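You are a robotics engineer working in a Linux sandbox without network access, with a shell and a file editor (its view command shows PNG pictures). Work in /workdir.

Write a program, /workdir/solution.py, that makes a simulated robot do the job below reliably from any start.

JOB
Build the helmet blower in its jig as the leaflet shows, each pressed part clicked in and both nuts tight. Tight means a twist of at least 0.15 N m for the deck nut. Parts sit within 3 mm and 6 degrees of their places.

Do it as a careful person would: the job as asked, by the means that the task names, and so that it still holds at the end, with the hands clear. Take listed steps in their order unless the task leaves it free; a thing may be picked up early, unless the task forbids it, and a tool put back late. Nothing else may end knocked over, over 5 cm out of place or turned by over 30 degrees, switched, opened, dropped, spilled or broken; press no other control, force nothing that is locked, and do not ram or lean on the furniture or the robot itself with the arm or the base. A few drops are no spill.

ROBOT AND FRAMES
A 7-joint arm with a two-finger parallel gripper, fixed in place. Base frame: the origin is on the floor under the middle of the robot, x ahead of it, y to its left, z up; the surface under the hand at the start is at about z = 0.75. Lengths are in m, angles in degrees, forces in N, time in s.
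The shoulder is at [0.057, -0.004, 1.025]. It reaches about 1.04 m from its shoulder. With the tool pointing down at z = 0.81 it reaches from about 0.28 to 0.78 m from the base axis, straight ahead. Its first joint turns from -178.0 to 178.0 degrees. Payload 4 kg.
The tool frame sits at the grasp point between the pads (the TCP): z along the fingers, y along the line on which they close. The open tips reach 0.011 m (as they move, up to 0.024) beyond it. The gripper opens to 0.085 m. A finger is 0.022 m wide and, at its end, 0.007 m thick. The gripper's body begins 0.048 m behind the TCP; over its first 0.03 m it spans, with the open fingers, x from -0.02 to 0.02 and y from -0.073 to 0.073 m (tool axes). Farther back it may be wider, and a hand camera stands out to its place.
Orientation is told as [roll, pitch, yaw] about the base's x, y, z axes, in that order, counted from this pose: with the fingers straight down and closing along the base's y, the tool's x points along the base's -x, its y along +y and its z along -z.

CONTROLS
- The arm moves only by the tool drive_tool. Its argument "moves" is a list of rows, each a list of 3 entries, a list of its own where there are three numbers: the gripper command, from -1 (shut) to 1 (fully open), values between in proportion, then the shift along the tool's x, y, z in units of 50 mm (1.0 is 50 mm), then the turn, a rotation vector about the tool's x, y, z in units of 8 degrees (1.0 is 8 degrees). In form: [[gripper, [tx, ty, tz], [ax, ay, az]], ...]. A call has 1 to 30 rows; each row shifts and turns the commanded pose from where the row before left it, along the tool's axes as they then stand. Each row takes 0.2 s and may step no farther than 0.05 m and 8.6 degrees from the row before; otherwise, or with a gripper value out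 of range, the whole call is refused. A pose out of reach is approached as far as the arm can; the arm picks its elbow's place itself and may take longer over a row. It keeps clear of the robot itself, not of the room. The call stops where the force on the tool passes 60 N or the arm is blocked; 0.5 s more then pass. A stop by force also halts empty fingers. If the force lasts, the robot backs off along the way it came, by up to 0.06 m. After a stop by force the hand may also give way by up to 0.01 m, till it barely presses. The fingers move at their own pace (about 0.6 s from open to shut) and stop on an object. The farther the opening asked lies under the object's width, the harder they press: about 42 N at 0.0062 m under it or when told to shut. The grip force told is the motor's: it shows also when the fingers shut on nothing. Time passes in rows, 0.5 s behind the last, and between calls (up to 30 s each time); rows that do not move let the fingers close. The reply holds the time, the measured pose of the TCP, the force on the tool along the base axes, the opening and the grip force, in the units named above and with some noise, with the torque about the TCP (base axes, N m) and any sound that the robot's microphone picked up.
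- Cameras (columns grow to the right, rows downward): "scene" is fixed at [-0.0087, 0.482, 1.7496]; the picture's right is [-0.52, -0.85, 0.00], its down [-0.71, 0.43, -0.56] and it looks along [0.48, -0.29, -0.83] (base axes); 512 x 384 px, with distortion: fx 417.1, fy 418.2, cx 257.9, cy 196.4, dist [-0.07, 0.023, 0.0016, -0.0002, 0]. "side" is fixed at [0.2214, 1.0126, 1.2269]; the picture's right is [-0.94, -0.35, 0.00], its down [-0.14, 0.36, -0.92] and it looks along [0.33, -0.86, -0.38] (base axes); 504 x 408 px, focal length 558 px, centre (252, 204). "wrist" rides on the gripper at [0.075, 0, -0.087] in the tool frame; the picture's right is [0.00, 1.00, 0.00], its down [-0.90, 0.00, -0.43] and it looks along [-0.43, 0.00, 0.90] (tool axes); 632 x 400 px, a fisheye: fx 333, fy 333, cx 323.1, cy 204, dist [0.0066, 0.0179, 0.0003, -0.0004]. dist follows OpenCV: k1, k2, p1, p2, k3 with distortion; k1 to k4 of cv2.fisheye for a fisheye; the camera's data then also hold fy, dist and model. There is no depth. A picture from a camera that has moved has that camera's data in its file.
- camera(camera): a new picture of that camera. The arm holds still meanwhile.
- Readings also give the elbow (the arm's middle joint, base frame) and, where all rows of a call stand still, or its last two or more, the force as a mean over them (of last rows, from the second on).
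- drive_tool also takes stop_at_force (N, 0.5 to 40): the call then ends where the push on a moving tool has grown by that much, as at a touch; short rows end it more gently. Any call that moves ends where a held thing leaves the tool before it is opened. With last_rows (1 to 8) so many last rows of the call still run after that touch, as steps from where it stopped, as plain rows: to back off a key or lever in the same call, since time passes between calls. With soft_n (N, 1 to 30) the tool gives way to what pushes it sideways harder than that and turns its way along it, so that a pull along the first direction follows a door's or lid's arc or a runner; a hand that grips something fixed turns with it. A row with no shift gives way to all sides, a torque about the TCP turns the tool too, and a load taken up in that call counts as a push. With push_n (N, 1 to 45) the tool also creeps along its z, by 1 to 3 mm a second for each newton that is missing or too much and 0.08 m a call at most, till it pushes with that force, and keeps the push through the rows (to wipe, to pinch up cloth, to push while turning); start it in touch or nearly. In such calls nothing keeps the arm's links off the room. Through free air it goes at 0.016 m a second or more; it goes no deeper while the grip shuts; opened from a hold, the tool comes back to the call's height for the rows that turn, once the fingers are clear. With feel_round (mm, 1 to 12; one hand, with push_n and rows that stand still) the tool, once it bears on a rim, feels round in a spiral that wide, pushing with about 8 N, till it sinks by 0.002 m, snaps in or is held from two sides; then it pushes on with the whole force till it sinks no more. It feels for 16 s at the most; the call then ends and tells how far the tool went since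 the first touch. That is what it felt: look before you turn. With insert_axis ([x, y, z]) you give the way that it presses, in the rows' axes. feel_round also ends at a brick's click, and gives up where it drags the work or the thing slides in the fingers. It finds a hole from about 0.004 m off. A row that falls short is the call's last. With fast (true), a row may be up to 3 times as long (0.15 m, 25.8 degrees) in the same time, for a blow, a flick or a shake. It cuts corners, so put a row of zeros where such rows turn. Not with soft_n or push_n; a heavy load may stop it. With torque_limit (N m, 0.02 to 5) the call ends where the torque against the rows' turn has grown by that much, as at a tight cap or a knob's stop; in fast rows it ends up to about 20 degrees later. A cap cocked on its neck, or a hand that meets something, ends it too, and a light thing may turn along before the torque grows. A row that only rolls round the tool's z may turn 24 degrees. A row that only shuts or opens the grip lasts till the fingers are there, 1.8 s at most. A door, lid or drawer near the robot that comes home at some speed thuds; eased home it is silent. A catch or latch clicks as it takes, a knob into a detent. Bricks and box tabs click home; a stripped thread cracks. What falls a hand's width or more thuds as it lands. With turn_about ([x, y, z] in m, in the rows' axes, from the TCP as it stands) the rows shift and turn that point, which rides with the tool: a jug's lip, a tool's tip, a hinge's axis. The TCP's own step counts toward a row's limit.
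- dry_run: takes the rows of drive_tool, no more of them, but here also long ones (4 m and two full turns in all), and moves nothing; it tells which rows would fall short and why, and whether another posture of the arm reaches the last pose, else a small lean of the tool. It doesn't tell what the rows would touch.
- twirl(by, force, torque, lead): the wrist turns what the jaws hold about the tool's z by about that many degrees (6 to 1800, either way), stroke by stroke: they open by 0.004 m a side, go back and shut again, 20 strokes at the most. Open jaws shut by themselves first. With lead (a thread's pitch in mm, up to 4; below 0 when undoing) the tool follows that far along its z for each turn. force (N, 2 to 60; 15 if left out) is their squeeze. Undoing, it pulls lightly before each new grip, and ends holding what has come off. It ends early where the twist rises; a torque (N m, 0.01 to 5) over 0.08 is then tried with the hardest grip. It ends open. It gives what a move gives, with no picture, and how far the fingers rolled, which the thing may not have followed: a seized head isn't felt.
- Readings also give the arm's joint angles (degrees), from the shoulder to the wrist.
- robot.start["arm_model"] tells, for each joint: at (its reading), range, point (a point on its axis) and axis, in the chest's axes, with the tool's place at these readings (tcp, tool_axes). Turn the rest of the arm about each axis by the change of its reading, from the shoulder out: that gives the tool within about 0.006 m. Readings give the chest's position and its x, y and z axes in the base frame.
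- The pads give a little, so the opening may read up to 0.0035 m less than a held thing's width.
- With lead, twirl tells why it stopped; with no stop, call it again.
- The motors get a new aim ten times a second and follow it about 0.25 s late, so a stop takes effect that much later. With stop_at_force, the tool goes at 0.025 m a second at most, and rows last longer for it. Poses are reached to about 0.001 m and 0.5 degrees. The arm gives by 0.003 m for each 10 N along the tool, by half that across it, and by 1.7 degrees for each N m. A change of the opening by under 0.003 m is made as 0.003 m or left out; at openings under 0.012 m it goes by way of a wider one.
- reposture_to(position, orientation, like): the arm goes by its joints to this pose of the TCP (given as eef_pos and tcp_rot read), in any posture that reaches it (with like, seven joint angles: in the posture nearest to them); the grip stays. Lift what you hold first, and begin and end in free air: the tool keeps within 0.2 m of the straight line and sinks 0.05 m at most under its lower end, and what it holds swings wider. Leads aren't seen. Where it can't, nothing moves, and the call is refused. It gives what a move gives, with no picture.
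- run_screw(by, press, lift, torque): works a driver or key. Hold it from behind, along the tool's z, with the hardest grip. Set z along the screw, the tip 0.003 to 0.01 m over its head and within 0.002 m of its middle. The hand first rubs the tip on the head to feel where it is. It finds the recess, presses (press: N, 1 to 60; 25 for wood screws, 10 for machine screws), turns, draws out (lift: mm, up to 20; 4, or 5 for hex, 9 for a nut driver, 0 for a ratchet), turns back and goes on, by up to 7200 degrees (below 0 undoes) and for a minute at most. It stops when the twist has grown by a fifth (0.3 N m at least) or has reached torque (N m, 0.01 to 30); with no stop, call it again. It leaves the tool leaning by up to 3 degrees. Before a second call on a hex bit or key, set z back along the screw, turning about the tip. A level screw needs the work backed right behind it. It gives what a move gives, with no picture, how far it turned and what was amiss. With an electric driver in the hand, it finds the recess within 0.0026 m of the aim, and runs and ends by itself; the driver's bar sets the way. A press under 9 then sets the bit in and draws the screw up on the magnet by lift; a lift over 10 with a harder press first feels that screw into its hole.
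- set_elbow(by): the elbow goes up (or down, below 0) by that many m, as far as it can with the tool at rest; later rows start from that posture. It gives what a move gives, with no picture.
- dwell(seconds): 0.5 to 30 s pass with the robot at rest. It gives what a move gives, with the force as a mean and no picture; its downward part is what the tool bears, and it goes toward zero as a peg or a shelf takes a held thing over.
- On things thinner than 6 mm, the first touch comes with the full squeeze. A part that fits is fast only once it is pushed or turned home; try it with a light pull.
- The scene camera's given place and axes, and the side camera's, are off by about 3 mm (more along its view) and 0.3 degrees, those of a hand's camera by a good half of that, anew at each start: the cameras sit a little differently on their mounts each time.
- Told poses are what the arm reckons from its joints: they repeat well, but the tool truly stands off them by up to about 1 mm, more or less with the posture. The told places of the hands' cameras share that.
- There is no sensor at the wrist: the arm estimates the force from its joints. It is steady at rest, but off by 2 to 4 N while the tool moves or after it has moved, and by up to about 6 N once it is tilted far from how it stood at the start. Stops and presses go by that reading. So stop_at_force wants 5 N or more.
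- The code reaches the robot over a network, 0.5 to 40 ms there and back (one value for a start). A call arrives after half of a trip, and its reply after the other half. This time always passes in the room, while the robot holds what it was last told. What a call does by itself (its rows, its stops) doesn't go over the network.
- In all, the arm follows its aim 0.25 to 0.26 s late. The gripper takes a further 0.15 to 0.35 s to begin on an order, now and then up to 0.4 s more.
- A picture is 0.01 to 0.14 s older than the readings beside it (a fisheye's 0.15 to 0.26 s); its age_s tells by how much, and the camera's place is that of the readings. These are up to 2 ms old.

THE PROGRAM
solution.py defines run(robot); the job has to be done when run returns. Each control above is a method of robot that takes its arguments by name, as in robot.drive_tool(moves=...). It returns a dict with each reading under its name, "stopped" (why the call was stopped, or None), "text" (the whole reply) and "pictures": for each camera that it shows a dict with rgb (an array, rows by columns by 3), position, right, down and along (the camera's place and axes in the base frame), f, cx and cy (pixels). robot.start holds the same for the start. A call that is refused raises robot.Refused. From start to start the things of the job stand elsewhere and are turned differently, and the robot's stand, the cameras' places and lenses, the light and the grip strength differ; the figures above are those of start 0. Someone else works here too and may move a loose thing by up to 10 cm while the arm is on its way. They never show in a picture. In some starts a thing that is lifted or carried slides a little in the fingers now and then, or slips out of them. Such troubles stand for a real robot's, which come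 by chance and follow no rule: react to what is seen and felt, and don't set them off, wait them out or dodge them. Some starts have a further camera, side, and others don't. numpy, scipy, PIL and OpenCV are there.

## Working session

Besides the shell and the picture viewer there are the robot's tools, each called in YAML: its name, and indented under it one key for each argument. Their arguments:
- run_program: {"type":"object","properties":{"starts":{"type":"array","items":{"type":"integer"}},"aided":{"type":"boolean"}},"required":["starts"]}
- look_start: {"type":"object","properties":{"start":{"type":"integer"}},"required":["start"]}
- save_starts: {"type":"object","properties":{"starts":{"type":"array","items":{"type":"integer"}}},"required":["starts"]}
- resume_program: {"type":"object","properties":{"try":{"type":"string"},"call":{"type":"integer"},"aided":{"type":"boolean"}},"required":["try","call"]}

Start 0 reads:
t: 0.0
eef_pos: [0.4678, 0.0658, 1.0992]
tcp_rot: [0.0, -0.1, 0.0]
ft_force: [0.0, 0.0, 0.0]
wrist_torque: [0.0, 0.0, 0.0]
gripper_width: 0.0853
grip_force: 0.0
joint angles: [-36.7, 33.1, -81.8, 79.4, 32.8, 94.4, 139.3]
elbow: [0.2329, -0.1429, 1.3809]
chest position: [0.0, -0.0, 1.0247]
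chest axes: [[1.0, 0.0, 0.0], [0.0, 1.0, 0.0], [0.0, 0.0, 1.0]]
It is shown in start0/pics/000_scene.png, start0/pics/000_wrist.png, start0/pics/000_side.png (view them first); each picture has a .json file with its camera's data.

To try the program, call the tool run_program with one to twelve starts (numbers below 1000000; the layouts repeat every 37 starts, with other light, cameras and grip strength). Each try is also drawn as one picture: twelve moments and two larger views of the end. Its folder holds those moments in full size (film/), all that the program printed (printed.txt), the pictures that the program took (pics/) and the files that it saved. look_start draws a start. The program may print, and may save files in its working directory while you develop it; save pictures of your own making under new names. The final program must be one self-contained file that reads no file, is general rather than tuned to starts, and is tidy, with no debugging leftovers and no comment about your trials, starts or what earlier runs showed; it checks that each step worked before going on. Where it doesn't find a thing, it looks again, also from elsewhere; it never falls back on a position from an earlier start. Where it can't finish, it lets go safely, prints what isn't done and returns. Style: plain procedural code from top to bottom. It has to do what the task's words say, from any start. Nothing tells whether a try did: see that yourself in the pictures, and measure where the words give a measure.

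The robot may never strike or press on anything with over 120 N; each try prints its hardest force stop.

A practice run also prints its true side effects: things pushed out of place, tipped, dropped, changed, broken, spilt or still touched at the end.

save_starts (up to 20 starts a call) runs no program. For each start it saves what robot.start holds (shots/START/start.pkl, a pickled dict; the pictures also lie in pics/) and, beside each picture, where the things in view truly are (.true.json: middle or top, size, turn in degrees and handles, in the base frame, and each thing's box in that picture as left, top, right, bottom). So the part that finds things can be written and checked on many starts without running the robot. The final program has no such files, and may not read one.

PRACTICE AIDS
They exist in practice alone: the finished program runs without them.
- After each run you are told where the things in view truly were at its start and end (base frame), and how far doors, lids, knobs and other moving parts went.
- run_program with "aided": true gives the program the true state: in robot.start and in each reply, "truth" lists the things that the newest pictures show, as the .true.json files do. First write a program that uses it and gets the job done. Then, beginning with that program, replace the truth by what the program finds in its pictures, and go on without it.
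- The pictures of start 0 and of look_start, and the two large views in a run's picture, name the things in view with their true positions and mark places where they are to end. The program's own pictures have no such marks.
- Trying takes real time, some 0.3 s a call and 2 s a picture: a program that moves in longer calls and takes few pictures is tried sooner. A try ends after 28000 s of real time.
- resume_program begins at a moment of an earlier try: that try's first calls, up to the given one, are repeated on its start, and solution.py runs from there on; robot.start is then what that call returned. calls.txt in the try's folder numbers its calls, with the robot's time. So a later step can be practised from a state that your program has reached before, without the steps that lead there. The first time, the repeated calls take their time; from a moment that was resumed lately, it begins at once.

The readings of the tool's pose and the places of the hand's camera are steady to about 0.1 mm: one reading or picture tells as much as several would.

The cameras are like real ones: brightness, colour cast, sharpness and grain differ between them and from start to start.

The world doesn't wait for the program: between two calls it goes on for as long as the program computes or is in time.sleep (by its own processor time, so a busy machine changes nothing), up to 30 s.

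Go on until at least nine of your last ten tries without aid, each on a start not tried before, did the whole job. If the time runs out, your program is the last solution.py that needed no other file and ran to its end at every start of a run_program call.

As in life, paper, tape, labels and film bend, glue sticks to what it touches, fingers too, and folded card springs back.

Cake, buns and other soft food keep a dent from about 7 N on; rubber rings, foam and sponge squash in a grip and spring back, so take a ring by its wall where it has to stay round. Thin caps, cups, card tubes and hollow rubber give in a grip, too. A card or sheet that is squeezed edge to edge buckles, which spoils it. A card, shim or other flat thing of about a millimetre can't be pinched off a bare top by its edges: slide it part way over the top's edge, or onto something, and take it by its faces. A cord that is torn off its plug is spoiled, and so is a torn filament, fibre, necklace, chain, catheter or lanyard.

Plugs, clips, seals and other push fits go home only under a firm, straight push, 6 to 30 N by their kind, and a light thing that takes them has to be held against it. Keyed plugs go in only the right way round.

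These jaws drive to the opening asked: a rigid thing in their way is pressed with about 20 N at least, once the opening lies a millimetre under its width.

```bash
cd /workdir; ls -laR . | head -100; nproc; free -g; python3 -c "import cv2, scipy, numpy; print(cv2.__version__, scipy.__version__, numpy.__version__)"
```

```text
.:
total 16
drwxr-xr-x  4 agent agent 4096 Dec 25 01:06 .
drwxr-xr-x 22 root  root  4096 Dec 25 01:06 ..
drwxr-xr-x  2 agent agent 4096 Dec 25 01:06 pics
drwxr-xr-x  3 agent agent 4096 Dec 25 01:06 start0

./pics:
total 8
drwxr-xr-x 2 agent agent 4096 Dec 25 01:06 .
drwxr-xr-x 4 agent agent 4096 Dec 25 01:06 ..

./start0:
total 12
drwxr-xr-x 3 agent agent 4096 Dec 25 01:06 .
drwxr-xr-x 4 agent agent 4096 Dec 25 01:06 ..
drwxr-xr-x 2 agent agent 4096 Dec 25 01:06 pics

./start0/pics:
total 1052
drwxr-xr-x 2 agent agent   4096 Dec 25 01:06 .
drwxr-xr-x 3 agent agent   4096 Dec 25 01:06 ..
-rw-r--r-- 1 agent agent    274 Jan  1  1970 000_scene.json
-rw-r--r-- 1 agent agent 299451 Jan  1  1970 000_scene.png
-rw-r--r-- 1 agent agent    199 Jan  1  1970 000_side.json
-rw-r--r-- 1 agent agent 367866 Jan  1  1970 000_side.png
-rw-r--r-- 1 agent agent    268 Jan  1  1970 000_wrist.json
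-rw-r--r-- 1 agent agent 381314 Jan  1  1970 000_wrist.png
2
               total        used        free      shared  buff/cache   available
Mem:               3           0           3           0           0           3
Swap:              0           0           0
4.12.0 1.16.1 2.3.5
```

View /workdir/start0/pics/000_scene.png

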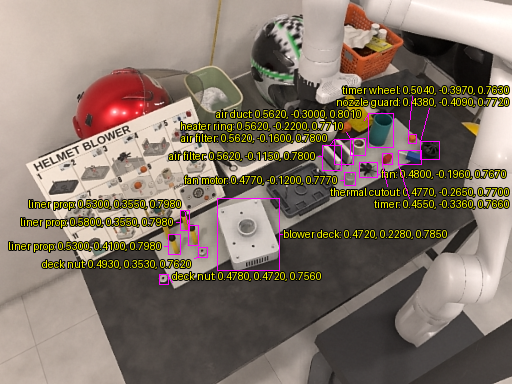

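View /workdir/start0/pics/000_wrist.png

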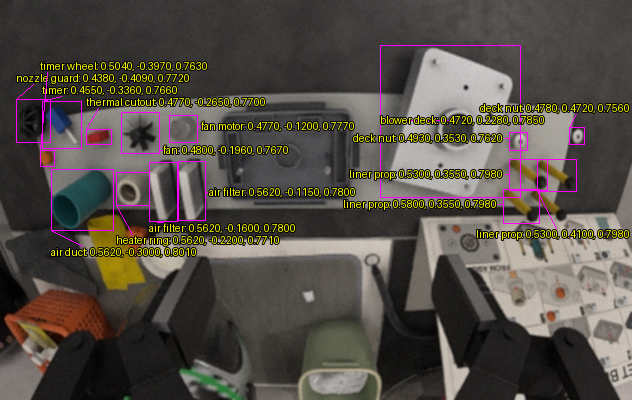

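View /workdir/start0/pics/000_side.png

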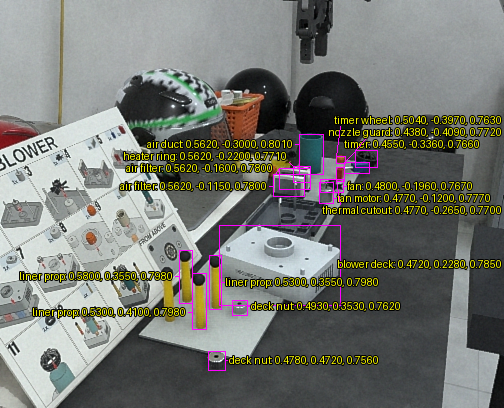

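save_starts:
  starts: [0,1,2,3,4,5,6,7,8,9,10,11,12,13,14,15,16,17,18,19]

```text
shots/0: start.pkl, pics/000_scene.true.json, pics/000_wrist.true.json, pics/000_side.true.json
shots/1: start.pkl, pics/000_scene.true.json, pics/000_wrist.true.json, pics/000_side.true.json
shots/2: start.pkl, pics/000_scene.true.json, pics/000_wrist.true.json, pics/000_side.true.json
shots/3: start.pkl, pics/000_scene.true.json, pics/000_wrist.true.json, pics/000_side.true.json
shots/4: start.pkl, pics/000_scene.true.json, pics/000_wrist.true.json, pics/000_side.true.json
shots/5: start.pkl, pics/000_scene.true.json, pics/000_wrist.true.json, pics/000_side.true.json
shots/6: start.pkl, pics/000_scene.true.json, pics/000_wrist.true.json, pics/000_side.true.json
shots/7: start.pkl, pics/000_scene.true.json, pics/000_wrist.true.json, pics/000_side.true.json
shots/8: start.pkl, pics/000_scene.true.json, pics/000_wrist.true.json, pics/000_side.true.json
shots/9: start.pkl, pics/000_scene.true.json, pics/000_wrist.true.json, pics/000_side.true.json
shots/10: start.pkl, pics/000_scene.true.json, pics/000_wrist.true.json, pics/000_side.true.json
shots/11: start.pkl, pics/000_scene.true.json, pics/000_wrist.true.json, pics/000_side.true.json
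shots/12: start.pkl, pics/000_scene.true.json, pics/000_wrist.true.json, pics/000_side.true.json
shots/13: start.pkl, pics/000_scene.true.json, pics/000_wrist.true.json, pics/000_side.true.json
shots/14: start.pkl, pics/000_scene.true.json, pics/000_wrist.true.json, pics/000_side.true.json
shots/15: start.pkl, pics/000_scene.true.json, pics/000_wrist.true.json, pics/000_side.true.json
shots/16: start.pkl, pics/000_scene.true.json, pics/000_wrist.true.json, pics/000_side.true.json
shots/17: start.pkl, pics/000_scene.true.json, pics/000_wrist.true.json, pics/000_side.true.json
shots/18: start.pkl, pics/000_scene.true.json, pics/000_wrist.true.json, pics/000_side.true.json
shots/19: start.pkl, pics/000_scene.true.json, pics/000_wrist.true.json, pics/000_side.true.json
```

```bash
cd /workdir; cat start0/pics/*.json; ls -R shots | head -30; ls pics | head
```

```text
{"position": [-0.0087, 0.482, 1.7496], "right": [-0.5196, -0.8544, 0.0], "down": [-0.7066, 0.4297, -0.5623], "along": [0.4804, -0.2921, -0.827], "f": 417.1, "cx": 257.9, "cy": 196.4, "fy": 418.2, "dist": [-0.07, 0.023, 0.0016, -0.0002, 0], "model": "radial", "age_s": 0.072}{"position": [0.2214, 1.0126, 1.2269], "right": [-0.9356, -0.3531, 0.0], "down": [-0.1358, 0.3597, -0.9231], "along": [0.3259, -0.8637, -0.3845], "f": 558.0, "cx": 252.0, "cy": 204.0, "age_s": 0.116}{"position": [0.3929, 0.0651, 1.1871], "right": [0.0011, 1.0, 0.0007], "down": [0.9022, -0.0013, 0.4314], "along": [0.4314, 0.0, -0.9022], "f": 333.0, "cx": 323.1, "cy": 204.0, "fy": 333.0, "dist": [0.0066, 0.0179, 0.0003, -0.0004], "model": "fisheye", "age_s": 0.207}shots:
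0
1
10
11
12
13
14
15
16
17
18
19
2
3
4
5
6
7
8
9

shots/0:
pics
start.pkl

shots/0/pics:
000_scene.json
000_scene.png
000_scene.true.json
```

```bash
cd /workdir; cat shots/0/pics/000_scene.true.json; echo; python3 -c "
import pickle
d=pickle.load(open('shots/0/start.pkl','rb'))
for k,v in d.items():
    if k=='pictures':
        for c,p in v.items(): print(c,{a:(b if a!='rgb' else b.shape) for a,b in p.items()})
    else: print(k,':',v)
"
```

```text
{"time_s": 0.0, "things": [{"name": "air filter", "centre": [0.562, -0.115, 0.78], "size": [0.012, 0.07, 0.048], "yaw": -90.0, "tilt": 0, "foot_top_z": [0.756, 0.804], "box": [322, 145, 341, 170]}, {"name": "air filter", "centre": [0.562, -0.16, 0.78], "size": [0.012, 0.07, 0.048], "yaw": -90.0, "tilt": 0, "foot_top_z": [0.756, 0.804], "box": [334, 139, 353, 164]}, {"name": "blower deck", "centre": [0.472, 0.228, 0.785], "size": [0.17, 0.124, 0.059], "yaw": 167.0, "tilt": 0, "foot_top_z": [0.756, 0.815], "box": [217, 198, 279, 270]}, {"name": "heater ring", "centre": [0.562, -0.22, 0.771], "size": [0.041, 0.041, 0.03], "yaw": -90.0, "tilt": 0, "foot_top_z": [0.756, 0.786], "box": [350, 138, 365, 155]}, {"name": "fan motor", "centre": [0.477, -0.12, 0.777], "size": [0.03, 0.03, 0.042], "yaw": -90.0, "tilt": 0, "foot_top_z": [0.756, 0.798], "box": [344, 172, 355, 185]}, {"name": "fan", "centre": [0.48, -0.196, 0.767], "size": [0.053, 0.054, 0.022], "yaw": -90.0, "tilt": 0, "foot_top_z": [0.756, 0.778], "box": [359, 162, 377, 177]}, {"name": "thermal cutout", "centre": [0.477, -0.265, 0.77], "size": [0.024, 0.014, 0.028], "yaw": -90.0, "tilt": 0, "foot_top_z": [0.756, 0.784], "box": [382, 153, 392, 164]}, {"name": "timer", "centre": [0.455, -0.336, 0.766], "size": [0.022, 0.02, 0.069], "yaw": 125.0, "tilt": 90, "foot_top_z":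 [0.756, 0.776], "box": [398, 150, 421, 164]}, {"name": "deck nut", "centre": [0.493, 0.353, 0.762], "size": [0.022, 0.022, 0.012], "yaw": -171.0, "tilt": 0, "foot_top_z": [0.756, 0.768], "box": [198, 247, 207, 257]}, {"name": "deck nut", "centre": [0.478, 0.472, 0.756], "size": [0.022, 0.022, 0.012], "yaw": 35.0, "tilt": 0, "foot_top_z": [0.75, 0.762], "box": [159, 274, 168, 284]}, {"name": "air duct", "centre": [0.562, -0.3, 0.801], "size": [0.057, 0.057, 0.09], "yaw": -90.0, "tilt": 0, "foot_top_z": [0.756, 0.846], "box": [368, 113, 393, 147]}, {"name": "nozzle guard", "centre": [0.438, -0.409, 0.772], "size": [0.057, 0.057, 0.036], "yaw": -98.0, "tilt": 10, "foot_top_z": [0.747, 0.797], "box": [420, 141, 439, 159]}, {"name": "timer wheel", "centre": [0.504, -0.397, 0.763], "size": [0.023, 0.023, 0.014], "yaw": 102.0, "tilt": 0, "foot_top_z": [0.756, 0.77], "box": [408, 134, 416, 143]}, {"name": "liner prop", "centre": [0.53, 0.355, 0.798], "size": [0.018, 0.018, 0.085], "yaw": -90.0, "tilt": 0, "foot_top_z": [0.756, 0.841], "box": [188, 225, 198, 245]}, {"name": "liner prop", "centre": [0.58, 0.355, 0.798], "size": [0.018, 0.018, 0.085], "yaw": -90.0, "tilt": 0, "foot_top_z": [0.756, 0.841], "box": [180, 210, 189, 230]}, {"name": "liner prop", "centre": [0.53, 0.41, 0.798], "size": [0.018, 0.018, 0.085], "yaw": -90.0, "tilt": 0, "foot_top_z": [0.756, 0.841], "box": [168, 234, 180, 254]}]}
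stopped : None
text : t: 0.0
eef_pos: [0.4678, 0.0658, 1.0992]
tcp_rot: [0.0, -0.1, 0.0]
ft_force: [0.0, 0.0, 0.0]
wrist_torque: [0.0, 0.0, 0.0]
gripper_width: 0.0853
grip_force: 0.0
joint angles: [-36.7, 33.1, -81.8, 79.4, 32.8, 94.4, 139.3]
elbow: [0.2329, -0.1429, 1.3809]
chest position: [0.0, -0.0, 1.0247]
chest axes: [[1.0, 0.0, 0.0], [0.0, 1.0, 0.0], [0.0, 0.0, 1.0]]
t : 0.0
eef_pos : [0.4678, 0.0658, 1.0992]
tcp_rot : [0.0, -0.1, 0.0]
ft_force : [0.0, 0.0, 0.0]
wrist_torque : [0.0, 0.0, 0.0]
gripper_width : 0.0853
grip_force : 0.0
joint angles : [-36.7, 33.1, -81.8, 79.4, 32.8, 94.4, 139.3]
elbow : [0.2329, -0.1429, 1.3809]
chest position : [0.0, -0.0, 1.0247]
chest axes : [[1.0, 0.0, 0.0], [0.0, 1.0, 0.0], [0.0, 0.0, 1.0]]
scene {'position': array([-0.0087,  0.482 ,  1.7496]), 'right': array([-0.5196, -0.8544,  0.    ]), 'down': array([-0.7066,  0.4297, -0.5623]), 'along': array([ 0.4804, -0.2921, -0.827 ]), 'f': 417.1, 'cx': 257.9, 'cy': 196.4, 'fy': 418.2, 'dist': array([-0.07  ,  0.023 ,  0.0016, -0.0002,  0.    ]), 'model': 'radial', 'age_s': 0.072, 'rgb': (384, 512, 3)}
wrist {'position': array([0.3929, 0.0651, 1.1871]), 'right': array([1.1e-03, 1.0e+00, 7.0e-04]), 'down': array([ 0.9022, -0.0013,  0.4314]), 'along': array([ 0.4314,  0.    , -0.9022]), 'f': 333.0, 'cx': 323.1, 'cy': 204.0, 'fy': 333.0, 'dist': array([ 0.0066,  0.0179,  0.0003, -0.0004]), 'model': 'fisheye', 'age_s': 0.207, 'rgb': (400, 632, 3)}
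side {'position': array([0.2214, 1.0126, 1.2269]), 'right': array([-0.9356, -0.3531,  0.    ]), 'down': array([-0.1358,  0.3597, -0.9231]), 'along': array([ 0.3259, -0.8637, -0.3845]), 'f': 558.0, 'cx': 252.0, 'cy': 204.0, 'age_s': 0.116, 'rgb': (408, 504, 3)}
arm_model : {'at': [-36.67, 33.06, -81.76, 79.38, 32.82, 94.37, 139.29], 'range': [[-175.0, 175.0], [-126.0, 126.0], [-175.0, 175.0], [2.0, 145.0], [-175.0, 175.0], [-117.0, 117.0], [-175.0, 175.0]], 'point': [[0.06, 0.0, -0.1284], [0.0568, -0.0043, 0.0], [0.1451, -0.078, 0.1763], [0.2334, -0.1426, 0.3561], [0.3873, -0.0033, 0.3757], [0.4673, 0.0657, 0.3839], [0.4674, 0.0659, 0.2164]], 'axis': [[0.0, 0.0, 1.0], [0.5971, 0.8021, 0.0], [-0.4376, 0.3258, -0.8381], [-0.5797, 0.6102, 0.54], [-0.7562, -0.6498, -0.0776], [-0.6517, 0.7585, -0.0005], [-0.0013, -0.0005, 1.0]], 'slides': [False, False, False, False, False, False, False], 'tcp': [0.4676, 0.0659, 0.0744], 'tool_axes': [[-1.0, 0.0006, -0.0013], [0.0006, 1.0, 0.0005], [0.0013, 0.0005, -1.0]]}
```

```bash
cd /workdir; mkdir -p tmp; python3 -c "
import cv2
for c in ['scene','side','wrist']:
    im=cv2.imread(f'shots/0/pics/000_{c}.png')
    cv2.imwrite(f'tmp/s0_{c}.png',cv2.resize(im,None,fx=3,fy=3,interpolation=cv2.INTER_CUBIC))
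"
```

```text
(no output)
```

View /workdir/tmp/s0_scene.png

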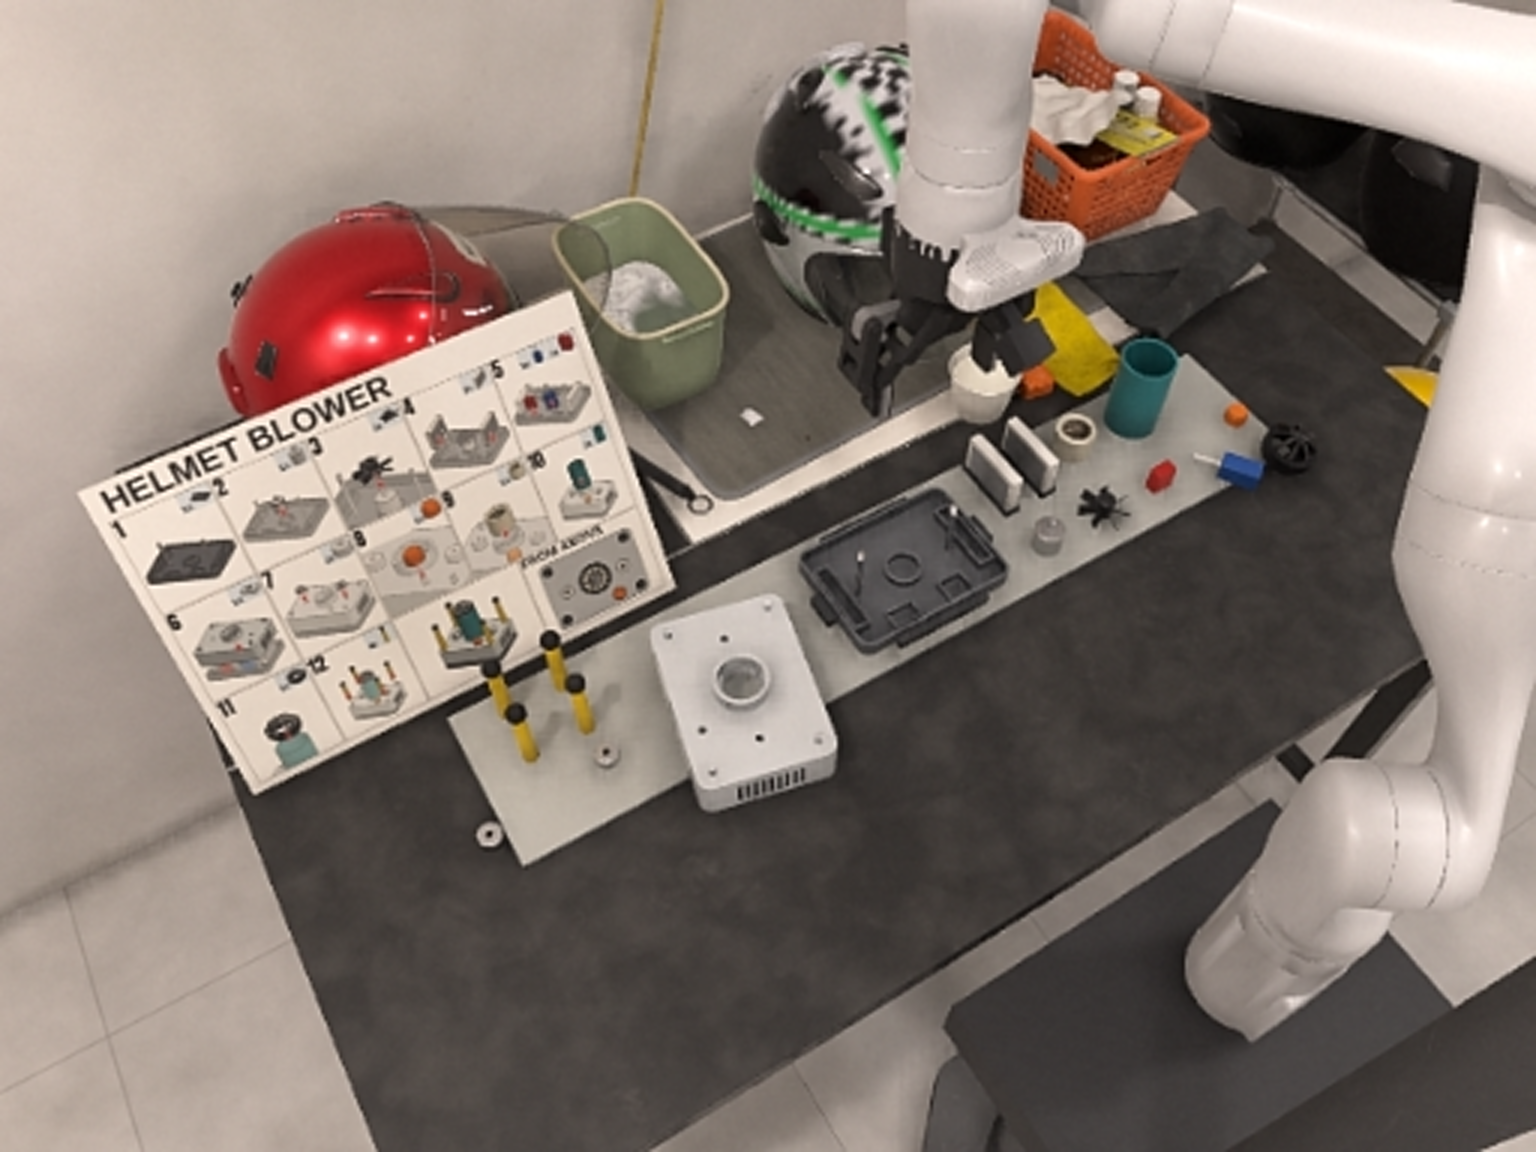

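View /workdir/tmp/s0_wrist.png

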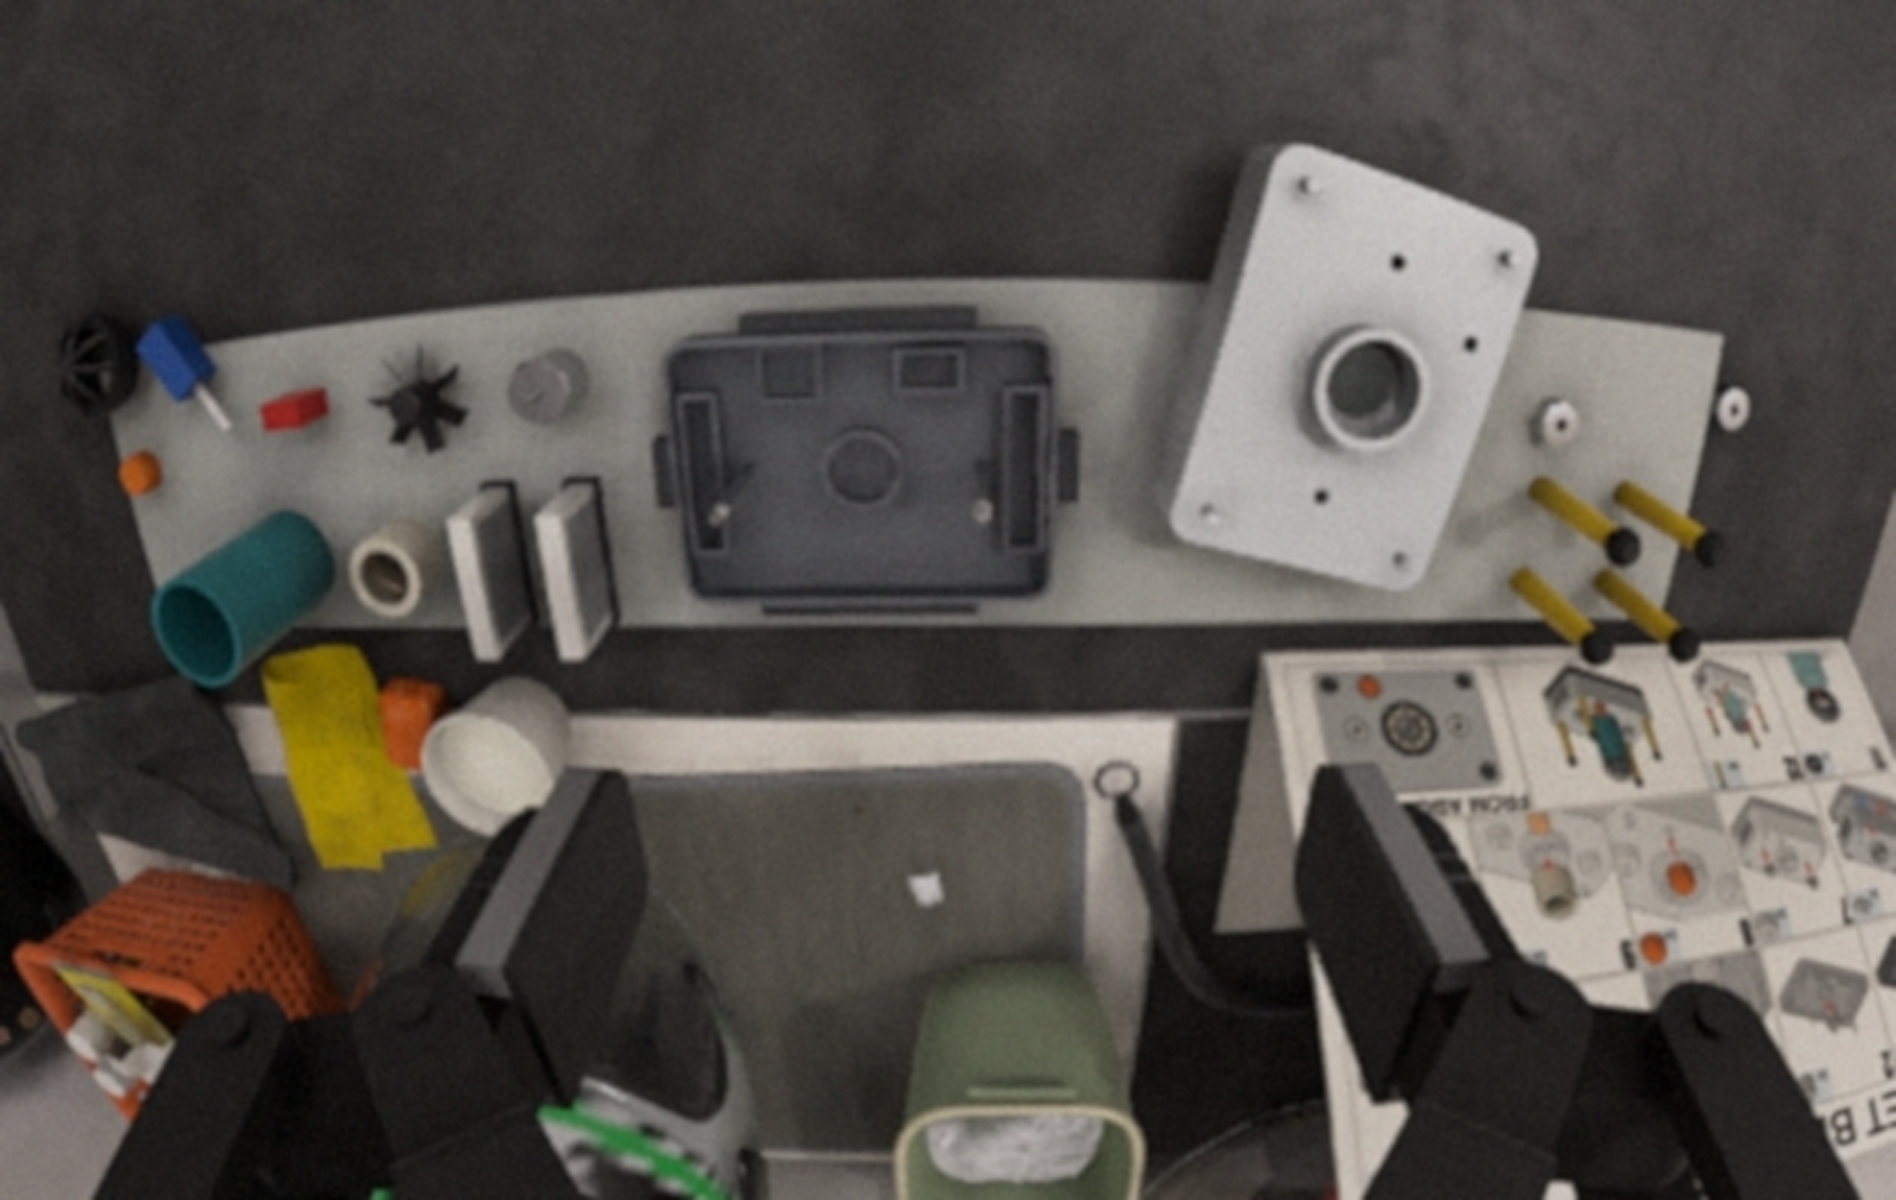

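save_starts:
  starts: [20,21,22,23,24,25,26,27,28,29,30,31,32,33,34,35,36,37,38,39]

```text
shots/20: start.pkl, pics/000_scene.true.json, pics/000_wrist.true.json, pics/000_side.true.json
shots/21: start.pkl, pics/000_scene.true.json, pics/000_wrist.true.json, pics/000_side.true.json
shots/22: start.pkl, pics/000_scene.true.json, pics/000_wrist.true.json, pics/000_side.true.json
shots/23: start.pkl, pics/000_scene.true.json, pics/000_wrist.true.json, pics/000_side.true.json
shots/24: start.pkl, pics/000_scene.true.json, pics/000_wrist.true.json, pics/000_side.true.json
shots/25: start.pkl, pics/000_scene.true.json, pics/000_wrist.true.json, pics/000_side.true.json
shots/26: start.pkl, pics/000_scene.true.json, pics/000_wrist.true.json, pics/000_side.true.json
shots/27: start.pkl, pics/000_scene.true.json, pics/000_wrist.true.json, pics/000_side.true.json
shots/28: start.pkl, pics/000_scene.true.json, pics/000_wrist.true.json, pics/000_side.true.json
shots/29: start.pkl, pics/000_scene.true.json, pics/000_wrist.true.json, pics/000_side.true.json
shots/30: start.pkl, pics/000_scene.true.json, pics/000_wrist.true.json, pics/000_side.true.json
shots/31: start.pkl, pics/000_scene.true.json, pics/000_wrist.true.json, pics/000_side.true.json
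shots/32: start.pkl, pics/000_scene.true.json, pics/000_wrist.true.json, pics/000_side.true.json
shots/33: start.pkl, pics/000_scene.true.json, pics/000_wrist.true.json, pics/000_side.true.json
shots/34: start.pkl, pics/000_scene.true.json, pics/000_wrist.true.json, pics/000_side.true.json
shots/35: start.pkl, pics/000_scene.true.json, pics/000_wrist.true.json, pics/000_side.true.json
shots/36: start.pkl, pics/000_scene.true.json, pics/000_wrist.true.json, pics/000_side.true.json
shots/37: start.pkl, pics/000_scene.true.json, pics/000_wrist.true.json, pics/000_side.true.json
shots/38: start.pkl, pics/000_scene.true.json, pics/000_wrist.true.json, pics/000_side.true.json
shots/39: start.pkl, pics/000_scene.true.json, pics/000_wrist.true.json, pics/000_side.true.json
```

```bash
cd /workdir; cat > tmp/tab.py <<'E'
import json,glob,pickle,collections
T={}
for s in range(40):
    th={}
    for f in glob.glob(f'shots/{s}/pics/*.true.json'):
        for t in json.load(open(f))['things']:
            th[(t['name'],tuple(t['centre']))]=t
    T[s]=list(th.values())
names=sorted({t['name'] for s in T for t in T[s]})
print(names)
import sys
for n in names:
    if len(sys.argv)>1 and n not in sys.argv[1:]: continue
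    print('==',n)
    for s in T:
        l=[t for t in T[s] if t['name']==n]
        print(s,' | '.join(f"{t['centre'][0]:.3f},{t['centre'][1]:.3f},{t['centre'][2]:.3f} y{t['yaw']:.0f} t{t['tilt']}" for t in l))
E
python3 tmp/tab.py "fan motor" "timer" "blower deck" "nozzle guard"
```

```text
['air duct', 'air filter', 'blower deck', 'deck nut', 'fan', 'fan motor', 'heater ring', 'liner prop', 'nozzle guard', 'thermal cutout', 'timer', 'timer wheel']
== blower deck
0 0.472,0.228,0.785 y167 t0
1 0.535,-0.172,0.785 y42 t0
2 0.535,-0.276,0.785 y-12 t0
3 0.541,-0.153,0.785 y-116 t0
4 0.444,0.139,0.785 y-16 t0
5 0.459,-0.279,0.785 y-26 t0
6 0.564,0.105,0.785 y173 t0
7 0.605,-0.204,0.785 y-135 t0
8 0.640,-0.240,0.785 y-135 t0
9 0.534,-0.275,0.785 y-135 t0
10 0.534,-0.346,0.785 y-135 t0
11 0.522,0.133,0.785 y-90 t0
12 0.549,-0.314,0.785 y58 t0
13 0.472,-0.226,0.785 y7 t0
14 0.522,0.283,0.785 y-90 t0
15 0.496,-0.186,0.785 y-79 t3
16 0.503,0.286,0.785 y-26 t0
17 0.511,-0.361,0.785 y137 t0
18 0.445,0.135,0.785 y-11 t0
19 0.483,-0.285,0.785 y-44 t0
20 0.522,0.283,0.785 y-90 t0
21 0.473,-0.212,0.785 y44 t5
22 0.569,-0.196,0.785 y-72 t0
23 0.484,-0.324,0.785 y-70 t0
24 0.494,-0.361,0.785 y-43 t0
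25 0.522,0.133,0.785 y-90 t0
26 0.583,-0.265,0.785 y38 t0
27 0.432,0.233,0.785 y159 t3
28 0.522,0.233,0.785 y-90 t0
29 0.463,-0.278,0.785 y100 t3
30 0.569,-0.271,0.785 y-41 t0
31 0.498,-0.253,0.785 y20 t0
32 0.534,-0.275,0.785 y-135 t0
33 0.555,-0.201,0.785 y134 t0
34 0.566,-0.197,0.785 y140 t0
35 0.498,0.170,0.785 y25 t0
36 0.502,0.112,0.785 y-157 t0
37 0.472,0.228,0.785 y167 t0
38 0.535,-0.172,0.785 y42 t0
39 0.535,-0.276,0.785 y-12 t0
== fan motor
0 0.477,-0.120,0.777 y-90 t0
1 0.475,-0.495,0.765 y-106 t90
2 0.288,-0.528,0.777 y-135 t0
3 0.323,-0.422,0.777 y-135 t0
4 0.669,-0.125,0.765 y164 t90
5 0.217,-0.528,0.777 y-135 t0
6 0.580,-0.287,0.771 y-81 t90
7 0.301,-0.411,0.771 y-53 t90
8 0.359,-0.457,0.777 y-135 t0
9 0.252,-0.493,0.777 y-135 t0
10 0.253,-0.564,0.777 y-135 t0
11 0.481,-0.209,0.771 y7 t90
12 0.274,-0.516,0.771 y-42 t90
13 0.252,-0.493,0.777 y-135 t0
14 0.477,-0.070,0.777 y-90 t0
15 0.288,-0.457,0.777 y-135 t0
16 0.477,-0.070,0.777 y-90 t0
17 0.253,-0.564,0.777 y-135 t0
18 0.477,-0.220,0.777 y-90 t0
19 0.489,-0.574,0.765 y120 t90
20 0.490,-0.048,0.771 y75 t90
21 0.224,-0.505,0.771 y-149 t90
22 0.547,-0.451,0.765 y-110 t90
23 0.253,-0.564,0.777 y-135 t0
24 0.249,-0.544,0.771 y135 t90
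25 0.477,-0.220,0.777 y-90 t0
26 0.344,-0.489,0.771 y-121 t90
27 0.462,-0.112,0.771 y107 t90
28 0.458,-0.135,0.771 y-129 t90
29 0.489,-0.557,0.765 y-120 t90
30 0.578,-0.470,0.765 y-52 t90
31 0.252,-0.519,0.771 y39 t90
32 0.249,-0.488,0.771 y-80 t90
33 0.323,-0.422,0.777 y-135 t0
34 0.323,-0.493,0.777 y-135 t0
35 0.484,-0.145,0.771 y-4 t90
36 0.488,-0.235,0.771 y77 t90
37 0.477,-0.120,0.777 y-90 t0
38 0.475,-0.495,0.765 y-106 t90
39 0.288,-0.528,0.777 y-135 t0
== nozzle guard
0 0.438,-0.409,0.772 y-98 t10
1 0.194,-0.699,0.774 y20 t0
2 0.140,-0.813,0.773 y40 t13
3 0.176,-0.706,0.773 y-33 t14
4 0.533,-0.494,0.774 y-94 t0
5 0.054,-0.774,0.774 y58 t0
6 0.653,-0.559,0.774 y127 t0
7 0.208,-0.697,0.774 y135 t0
8 0.231,-0.705,0.774 y-135 t0
9 0.096,-0.734,0.774 y-35 t0
10 0.136,-0.769,0.774 y-50 t0
11 0.521,-0.478,0.774 y-179 t0
12 0.128,-0.812,0.772 y35 t10
13 0.088,-0.760,0.773 y-129 t13
14 0.562,-0.335,0.774 y-90 t0
15 0.097,-0.698,0.773 y-47 t13
16 0.562,-0.335,0.774 y-90 t0
17 0.125,-0.811,0.774 y-135 t0
18 0.551,-0.530,0.773 y34 t11
19 0.104,-0.789,0.772 y-59 t10
20 0.548,-0.342,0.774 y-137 t0
21 0.077,-0.804,0.774 y-72 t0
22 0.183,-0.648,0.774 y-59 t0
23 0.081,-0.832,0.772 y-91 t11
24 0.125,-0.811,0.774 y-135 t0
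25 0.552,-0.535,0.772 y-136 t10
26 0.196,-0.740,0.774 y-135 t0
27 0.562,-0.385,0.774 y-90 t0
28 0.551,-0.427,0.773 y-172 t12
29 0.057,-0.812,0.772 y-25 t10
30 0.173,-0.703,0.774 y-132 t0
31 0.125,-0.740,0.774 y-135 t0
32 0.110,-0.771,0.774 y-79 t0
33 0.183,-0.667,0.774 y-129 t0
34 0.172,-0.787,0.772 y-127 t9
35 0.560,-0.477,0.773 y71 t13
36 0.562,-0.485,0.774 y-90 t0
37 0.438,-0.410,0.772 y-98 t10
38 0.194,-0.699,0.774 y20 t0
39 0.140,-0.813,0.773 y40 t13
== timer
0 0.455,-0.336,0.766 y125 t90
1 0.122,-0.654,0.765 y89 t83
2 0.105,-0.644,0.766 y-115 t90
3 0.166,-0.512,0.763 y106 t90
4 0.429,-0.406,0.763 y178 t90
5 0.019,-0.680,0.766 y122 t90
6 0.538,-0.479,0.766 y125 t81
7 0.089,-0.620,0.765 y108 t82
8 0.179,-0.417,0.760 y6 t90
9 0.126,-0.570,0.767 y-1 t81
10 0.030,-0.719,0.766 y-150 t90
11 0.461,-0.463,0.766 y25 t90
12 0.147,-0.670,0.790 y-135 t0
13 0.070,-0.605,0.763 y128 t90
14 0.492,-0.350,0.766 y-173 t90
15 0.146,-0.599,0.790 y-135 t0
16 0.477,-0.270,0.790 y-90 t0
17 0.034,-0.733,0.767 y-11 t81
18 0.423,-0.523,0.762 y-40 t98
19 0.167,-0.694,0.766 y97 t90
20 0.436,-0.051,0.766 y-71 t90
21 0.070,-0.616,0.766 y-109 t90
22 0.159,-0.560,0.766 y8 t90
23 0.156,-0.802,0.766 y33 t90
24 0.082,-0.706,0.766 y153 t90
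25 0.430,-0.452,0.765 y128 t83
26 0.147,-0.595,0.763 y168 t97
27 0.492,-0.396,0.766 y150 t90
28 0.441,-0.327,0.766 y-30 t90
29 0.098,-0.683,0.766 y-141 t90
30 0.243,-0.742,0.766 y-46 t90
31 0.083,-0.643,0.766 y144 t90
32 0.070,-0.691,0.766 y-148 t90
33 0.058,-0.484,0.760 y-1 t90
34 0.083,-0.703,0.763 y27 t90
35 0.532,-0.405,0.766 y177 t90
36 0.469,-0.515,0.766 y-103 t90
37 0.455,-0.336,0.766 y125 t90
38 0.122,-0.654,0.765 y89 t83
39 0.105,-0.644,0.766 y-115 t90
```

```bash
cd /workdir; python3 - <<'E'
import json,glob,collections
T={}
for s in range(37):
    th={}
    for f in glob.glob(f'shots/{s}/pics/*.true.json'):
        for t in json.load(open(f))['things']:
            th[(t['name'],tuple(t['centre']))]=t
    T[s]=list(th.values())
names=sorted({t['name'] for s in T for t in T[s]})
for n in names:
    l=[(s,t) for s in T for t in T[s] if t['name']==n]
    print(n,len(l),collections.Counter(tuple(t['size']) for s,t in l).most_common(3), 'tilts',sorted(collections.Counter(t['tilt'] for s,t in l).items()))
    print('    tilted in', [(s,t['tilt']) for s,t in l if t['tilt']>2] if n not in('timer','fan motor','nozzle guard') else '')
    print('    foot',sorted(collections.Counter(t['foot_top_z'][0] for s,t in l).items()), 'keys',{k for s,t in l for k in t})
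E
python3 - <<'E'
import cv2,numpy as np
for k in range(0,36,12):
    ims=[cv2.imread(f'/workdir/shots/{s}/pics/000_scene.png') for s in range(k+1,k+13)]
    for i,im in enumerate(ims): cv2.putText(im,str(k+1+i),(5,25),0,0.9,(0,0,255),2)
    print([im.shape for im in ims])
    ims=[cv2.resize(im,(512,384)) for im in ims]
    cv2.imwrite(f'/workdir/tmp/m{k}.png',np.vstack([np.hstack(ims[i:i+4]) for i in range(0,12,4)]))
E
```

```text
air duct 37 [((0.057, 0.057, 0.09), 37)] tilts [(0, 32), (89, 1), (90, 4)]
    tilted in [(7, 90), (10, 89), (11, 90), (15, 90), (29, 90)]
    foot [(0.748, 1), (0.756, 36)] keys {'foot_top_z', 'box', 'tilt', 'size', 'name', 'centre', 'yaw'}
air filter 74 [((0.012, 0.07, 0.048), 74)] tilts [(0, 73), (90, 1)]
    tilted in [(10, 90)]
    foot [(0.75, 3), (0.756, 71)] keys {'foot_top_z', 'box', 'tilt', 'size', 'name', 'centre', 'yaw'}
blower deck 37 [((0.17, 0.124, 0.059), 37)] tilts [(0, 33), (3, 3), (5, 1)]
    tilted in [(15, 3), (21, 5), (27, 3), (29, 3)]
    foot [(0.75, 4), (0.756, 33)] keys {'foot_top_z', 'box', 'tilt', 'size', 'name', 'centre', 'yaw'}
deck nut 74 [((0.022, 0.022, 0.012), 74)] tilts [(0, 60), (17, 4), (18, 2), (19, 1), (20, 1), (22, 1), (24, 1), (27, 1), (28, 1), (30, 1), (34, 1)]
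    tilted in [(1, 17), (3, 27), (5, 20), (14, 18), (16, 22), (17, 17), (23, 17), (24, 30), (25, 28), (27, 34), (28, 19), (30, 17), (35, 18), (36, 24)]
    foot [(0.748, 5), (0.749, 8), (0.75, 20), (0.756, 41)] keys {'foot_top_z', 'box', 'tilt', 'size', 'name', 'centre', 'yaw'}
fan 37 [((0.053, 0.054, 0.022), 37)] tilts [(0, 37)]
    tilted in []
    foot [(0.756, 37)] keys {'foot_top_z', 'box', 'tilt', 'size', 'name', 'centre', 'yaw'}
fan motor 37 [((0.03, 0.03, 0.042), 37)] tilts [(0, 17), (90, 20)]
    tilted in 
    foot [(0.744, 1), (0.747, 1), (0.748, 1), (0.75, 3), (0.756, 31)] keys {'foot_top_z', 'box', 'tilt', 'size', 'name', 'centre', 'yaw'}
heater ring 37 [((0.041, 0.041, 0.03), 37)] tilts [(0, 37)]
    tilted in []
    foot [(0.756, 37)] keys {'foot_top_z', 'box', 'tilt', 'size', 'name', 'centre', 'yaw'}
liner prop 111 [((0.018, 0.018, 0.085), 111)] tilts [(0, 111)]
    tilted in []
    foot [(0.756, 111)] keys {'foot_top_z', 'box', 'tilt', 'size', 'name', 'centre', 'yaw'}
nozzle guard 37 [((0.057, 0.057, 0.036), 37)] tilts [(0, 23), (9, 1), (10, 5), (11, 2), (12, 1), (13, 4), (14, 1)]
    tilted in 
    foot [(0.747, 5), (0.748, 4), (0.749, 5), (0.756, 23)] keys {'foot_top_z', 'box', 'tilt', 'size', 'name', 'centre', 'yaw'}
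thermal cutout 37 [((0.024, 0.014, 0.028), 37)] tilts [(0, 13), (83, 1), (90, 21), (95, 1), (100, 1)]
    tilted in [(2, 100), (3, 90), (4, 90), (5, 90), (6, 90), (7, 90), (10, 90), (13, 90), (14, 90), (15, 90), (17, 90), (18, 90), (19, 90), (21, 90), (22, 90), (24, 90), (26, 90), (28, 90), (29, 90), (30, 90), (31, 90), (32, 83), (33, 95), (35, 90)]
    foot [(0.75, 3), (0.756, 34)] keys {'foot_top_z', 'box', 'tilt', 'size', 'name', 'centre', 'yaw'}
timer 37 [((0.022, 0.02, 0.069), 37)] tilts [(0, 3), (81, 3), (82, 1), (83, 2), (90, 26), (97, 1), (98, 1)]
    tilted in 
    foot [(0.746, 2), (0.75, 12), (0.756, 23)] keys {'foot_top_z', 'box', 'tilt', 'size', 'name', 'centre', 'yaw'}
timer wheel 37 [((0.023, 0.023, 0.014), 37)] tilts [(0, 31), (17, 1), (18, 1), (20, 1), (22, 1), (31, 1), (32, 1)]
    tilted in [(6, 20), (19, 17), (23, 32), (27, 18), (31, 31), (35, 22)]
    foot [(0.747, 1), (0.748, 2), (0.749, 3), (0.75, 6), (0.756, 25)] keys {'foot_top_z', 'box', 'tilt', 'size', 'name', 'centre', 'yaw'}
[(384, 512, 3), (384, 512, 3), (384, 512, 3), (384, 512, 3), (384, 512, 3), (384, 512, 3), (384, 512, 3), (384, 512, 3), (384, 512, 3), (384, 512, 3), (384, 512, 3), (384, 512, 3)]
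[(384, 512, 3), (384, 512, 3), (384, 512, 3), (384, 512, 3), (384, 512, 3), (384, 512, 3), (384, 512, 3), (384, 512, 3), (384, 512, 3), (384, 512, 3), (384, 512, 3), (384, 512, 3)]
[(384, 512, 3), (384, 512, 3), (384, 512, 3), (384, 512, 3), (384, 512, 3), (384, 512, 3), (384, 512, 3), (384, 512, 3), (384, 512, 3), (384, 512, 3), (384, 512, 3), (384, 512, 3)]
```

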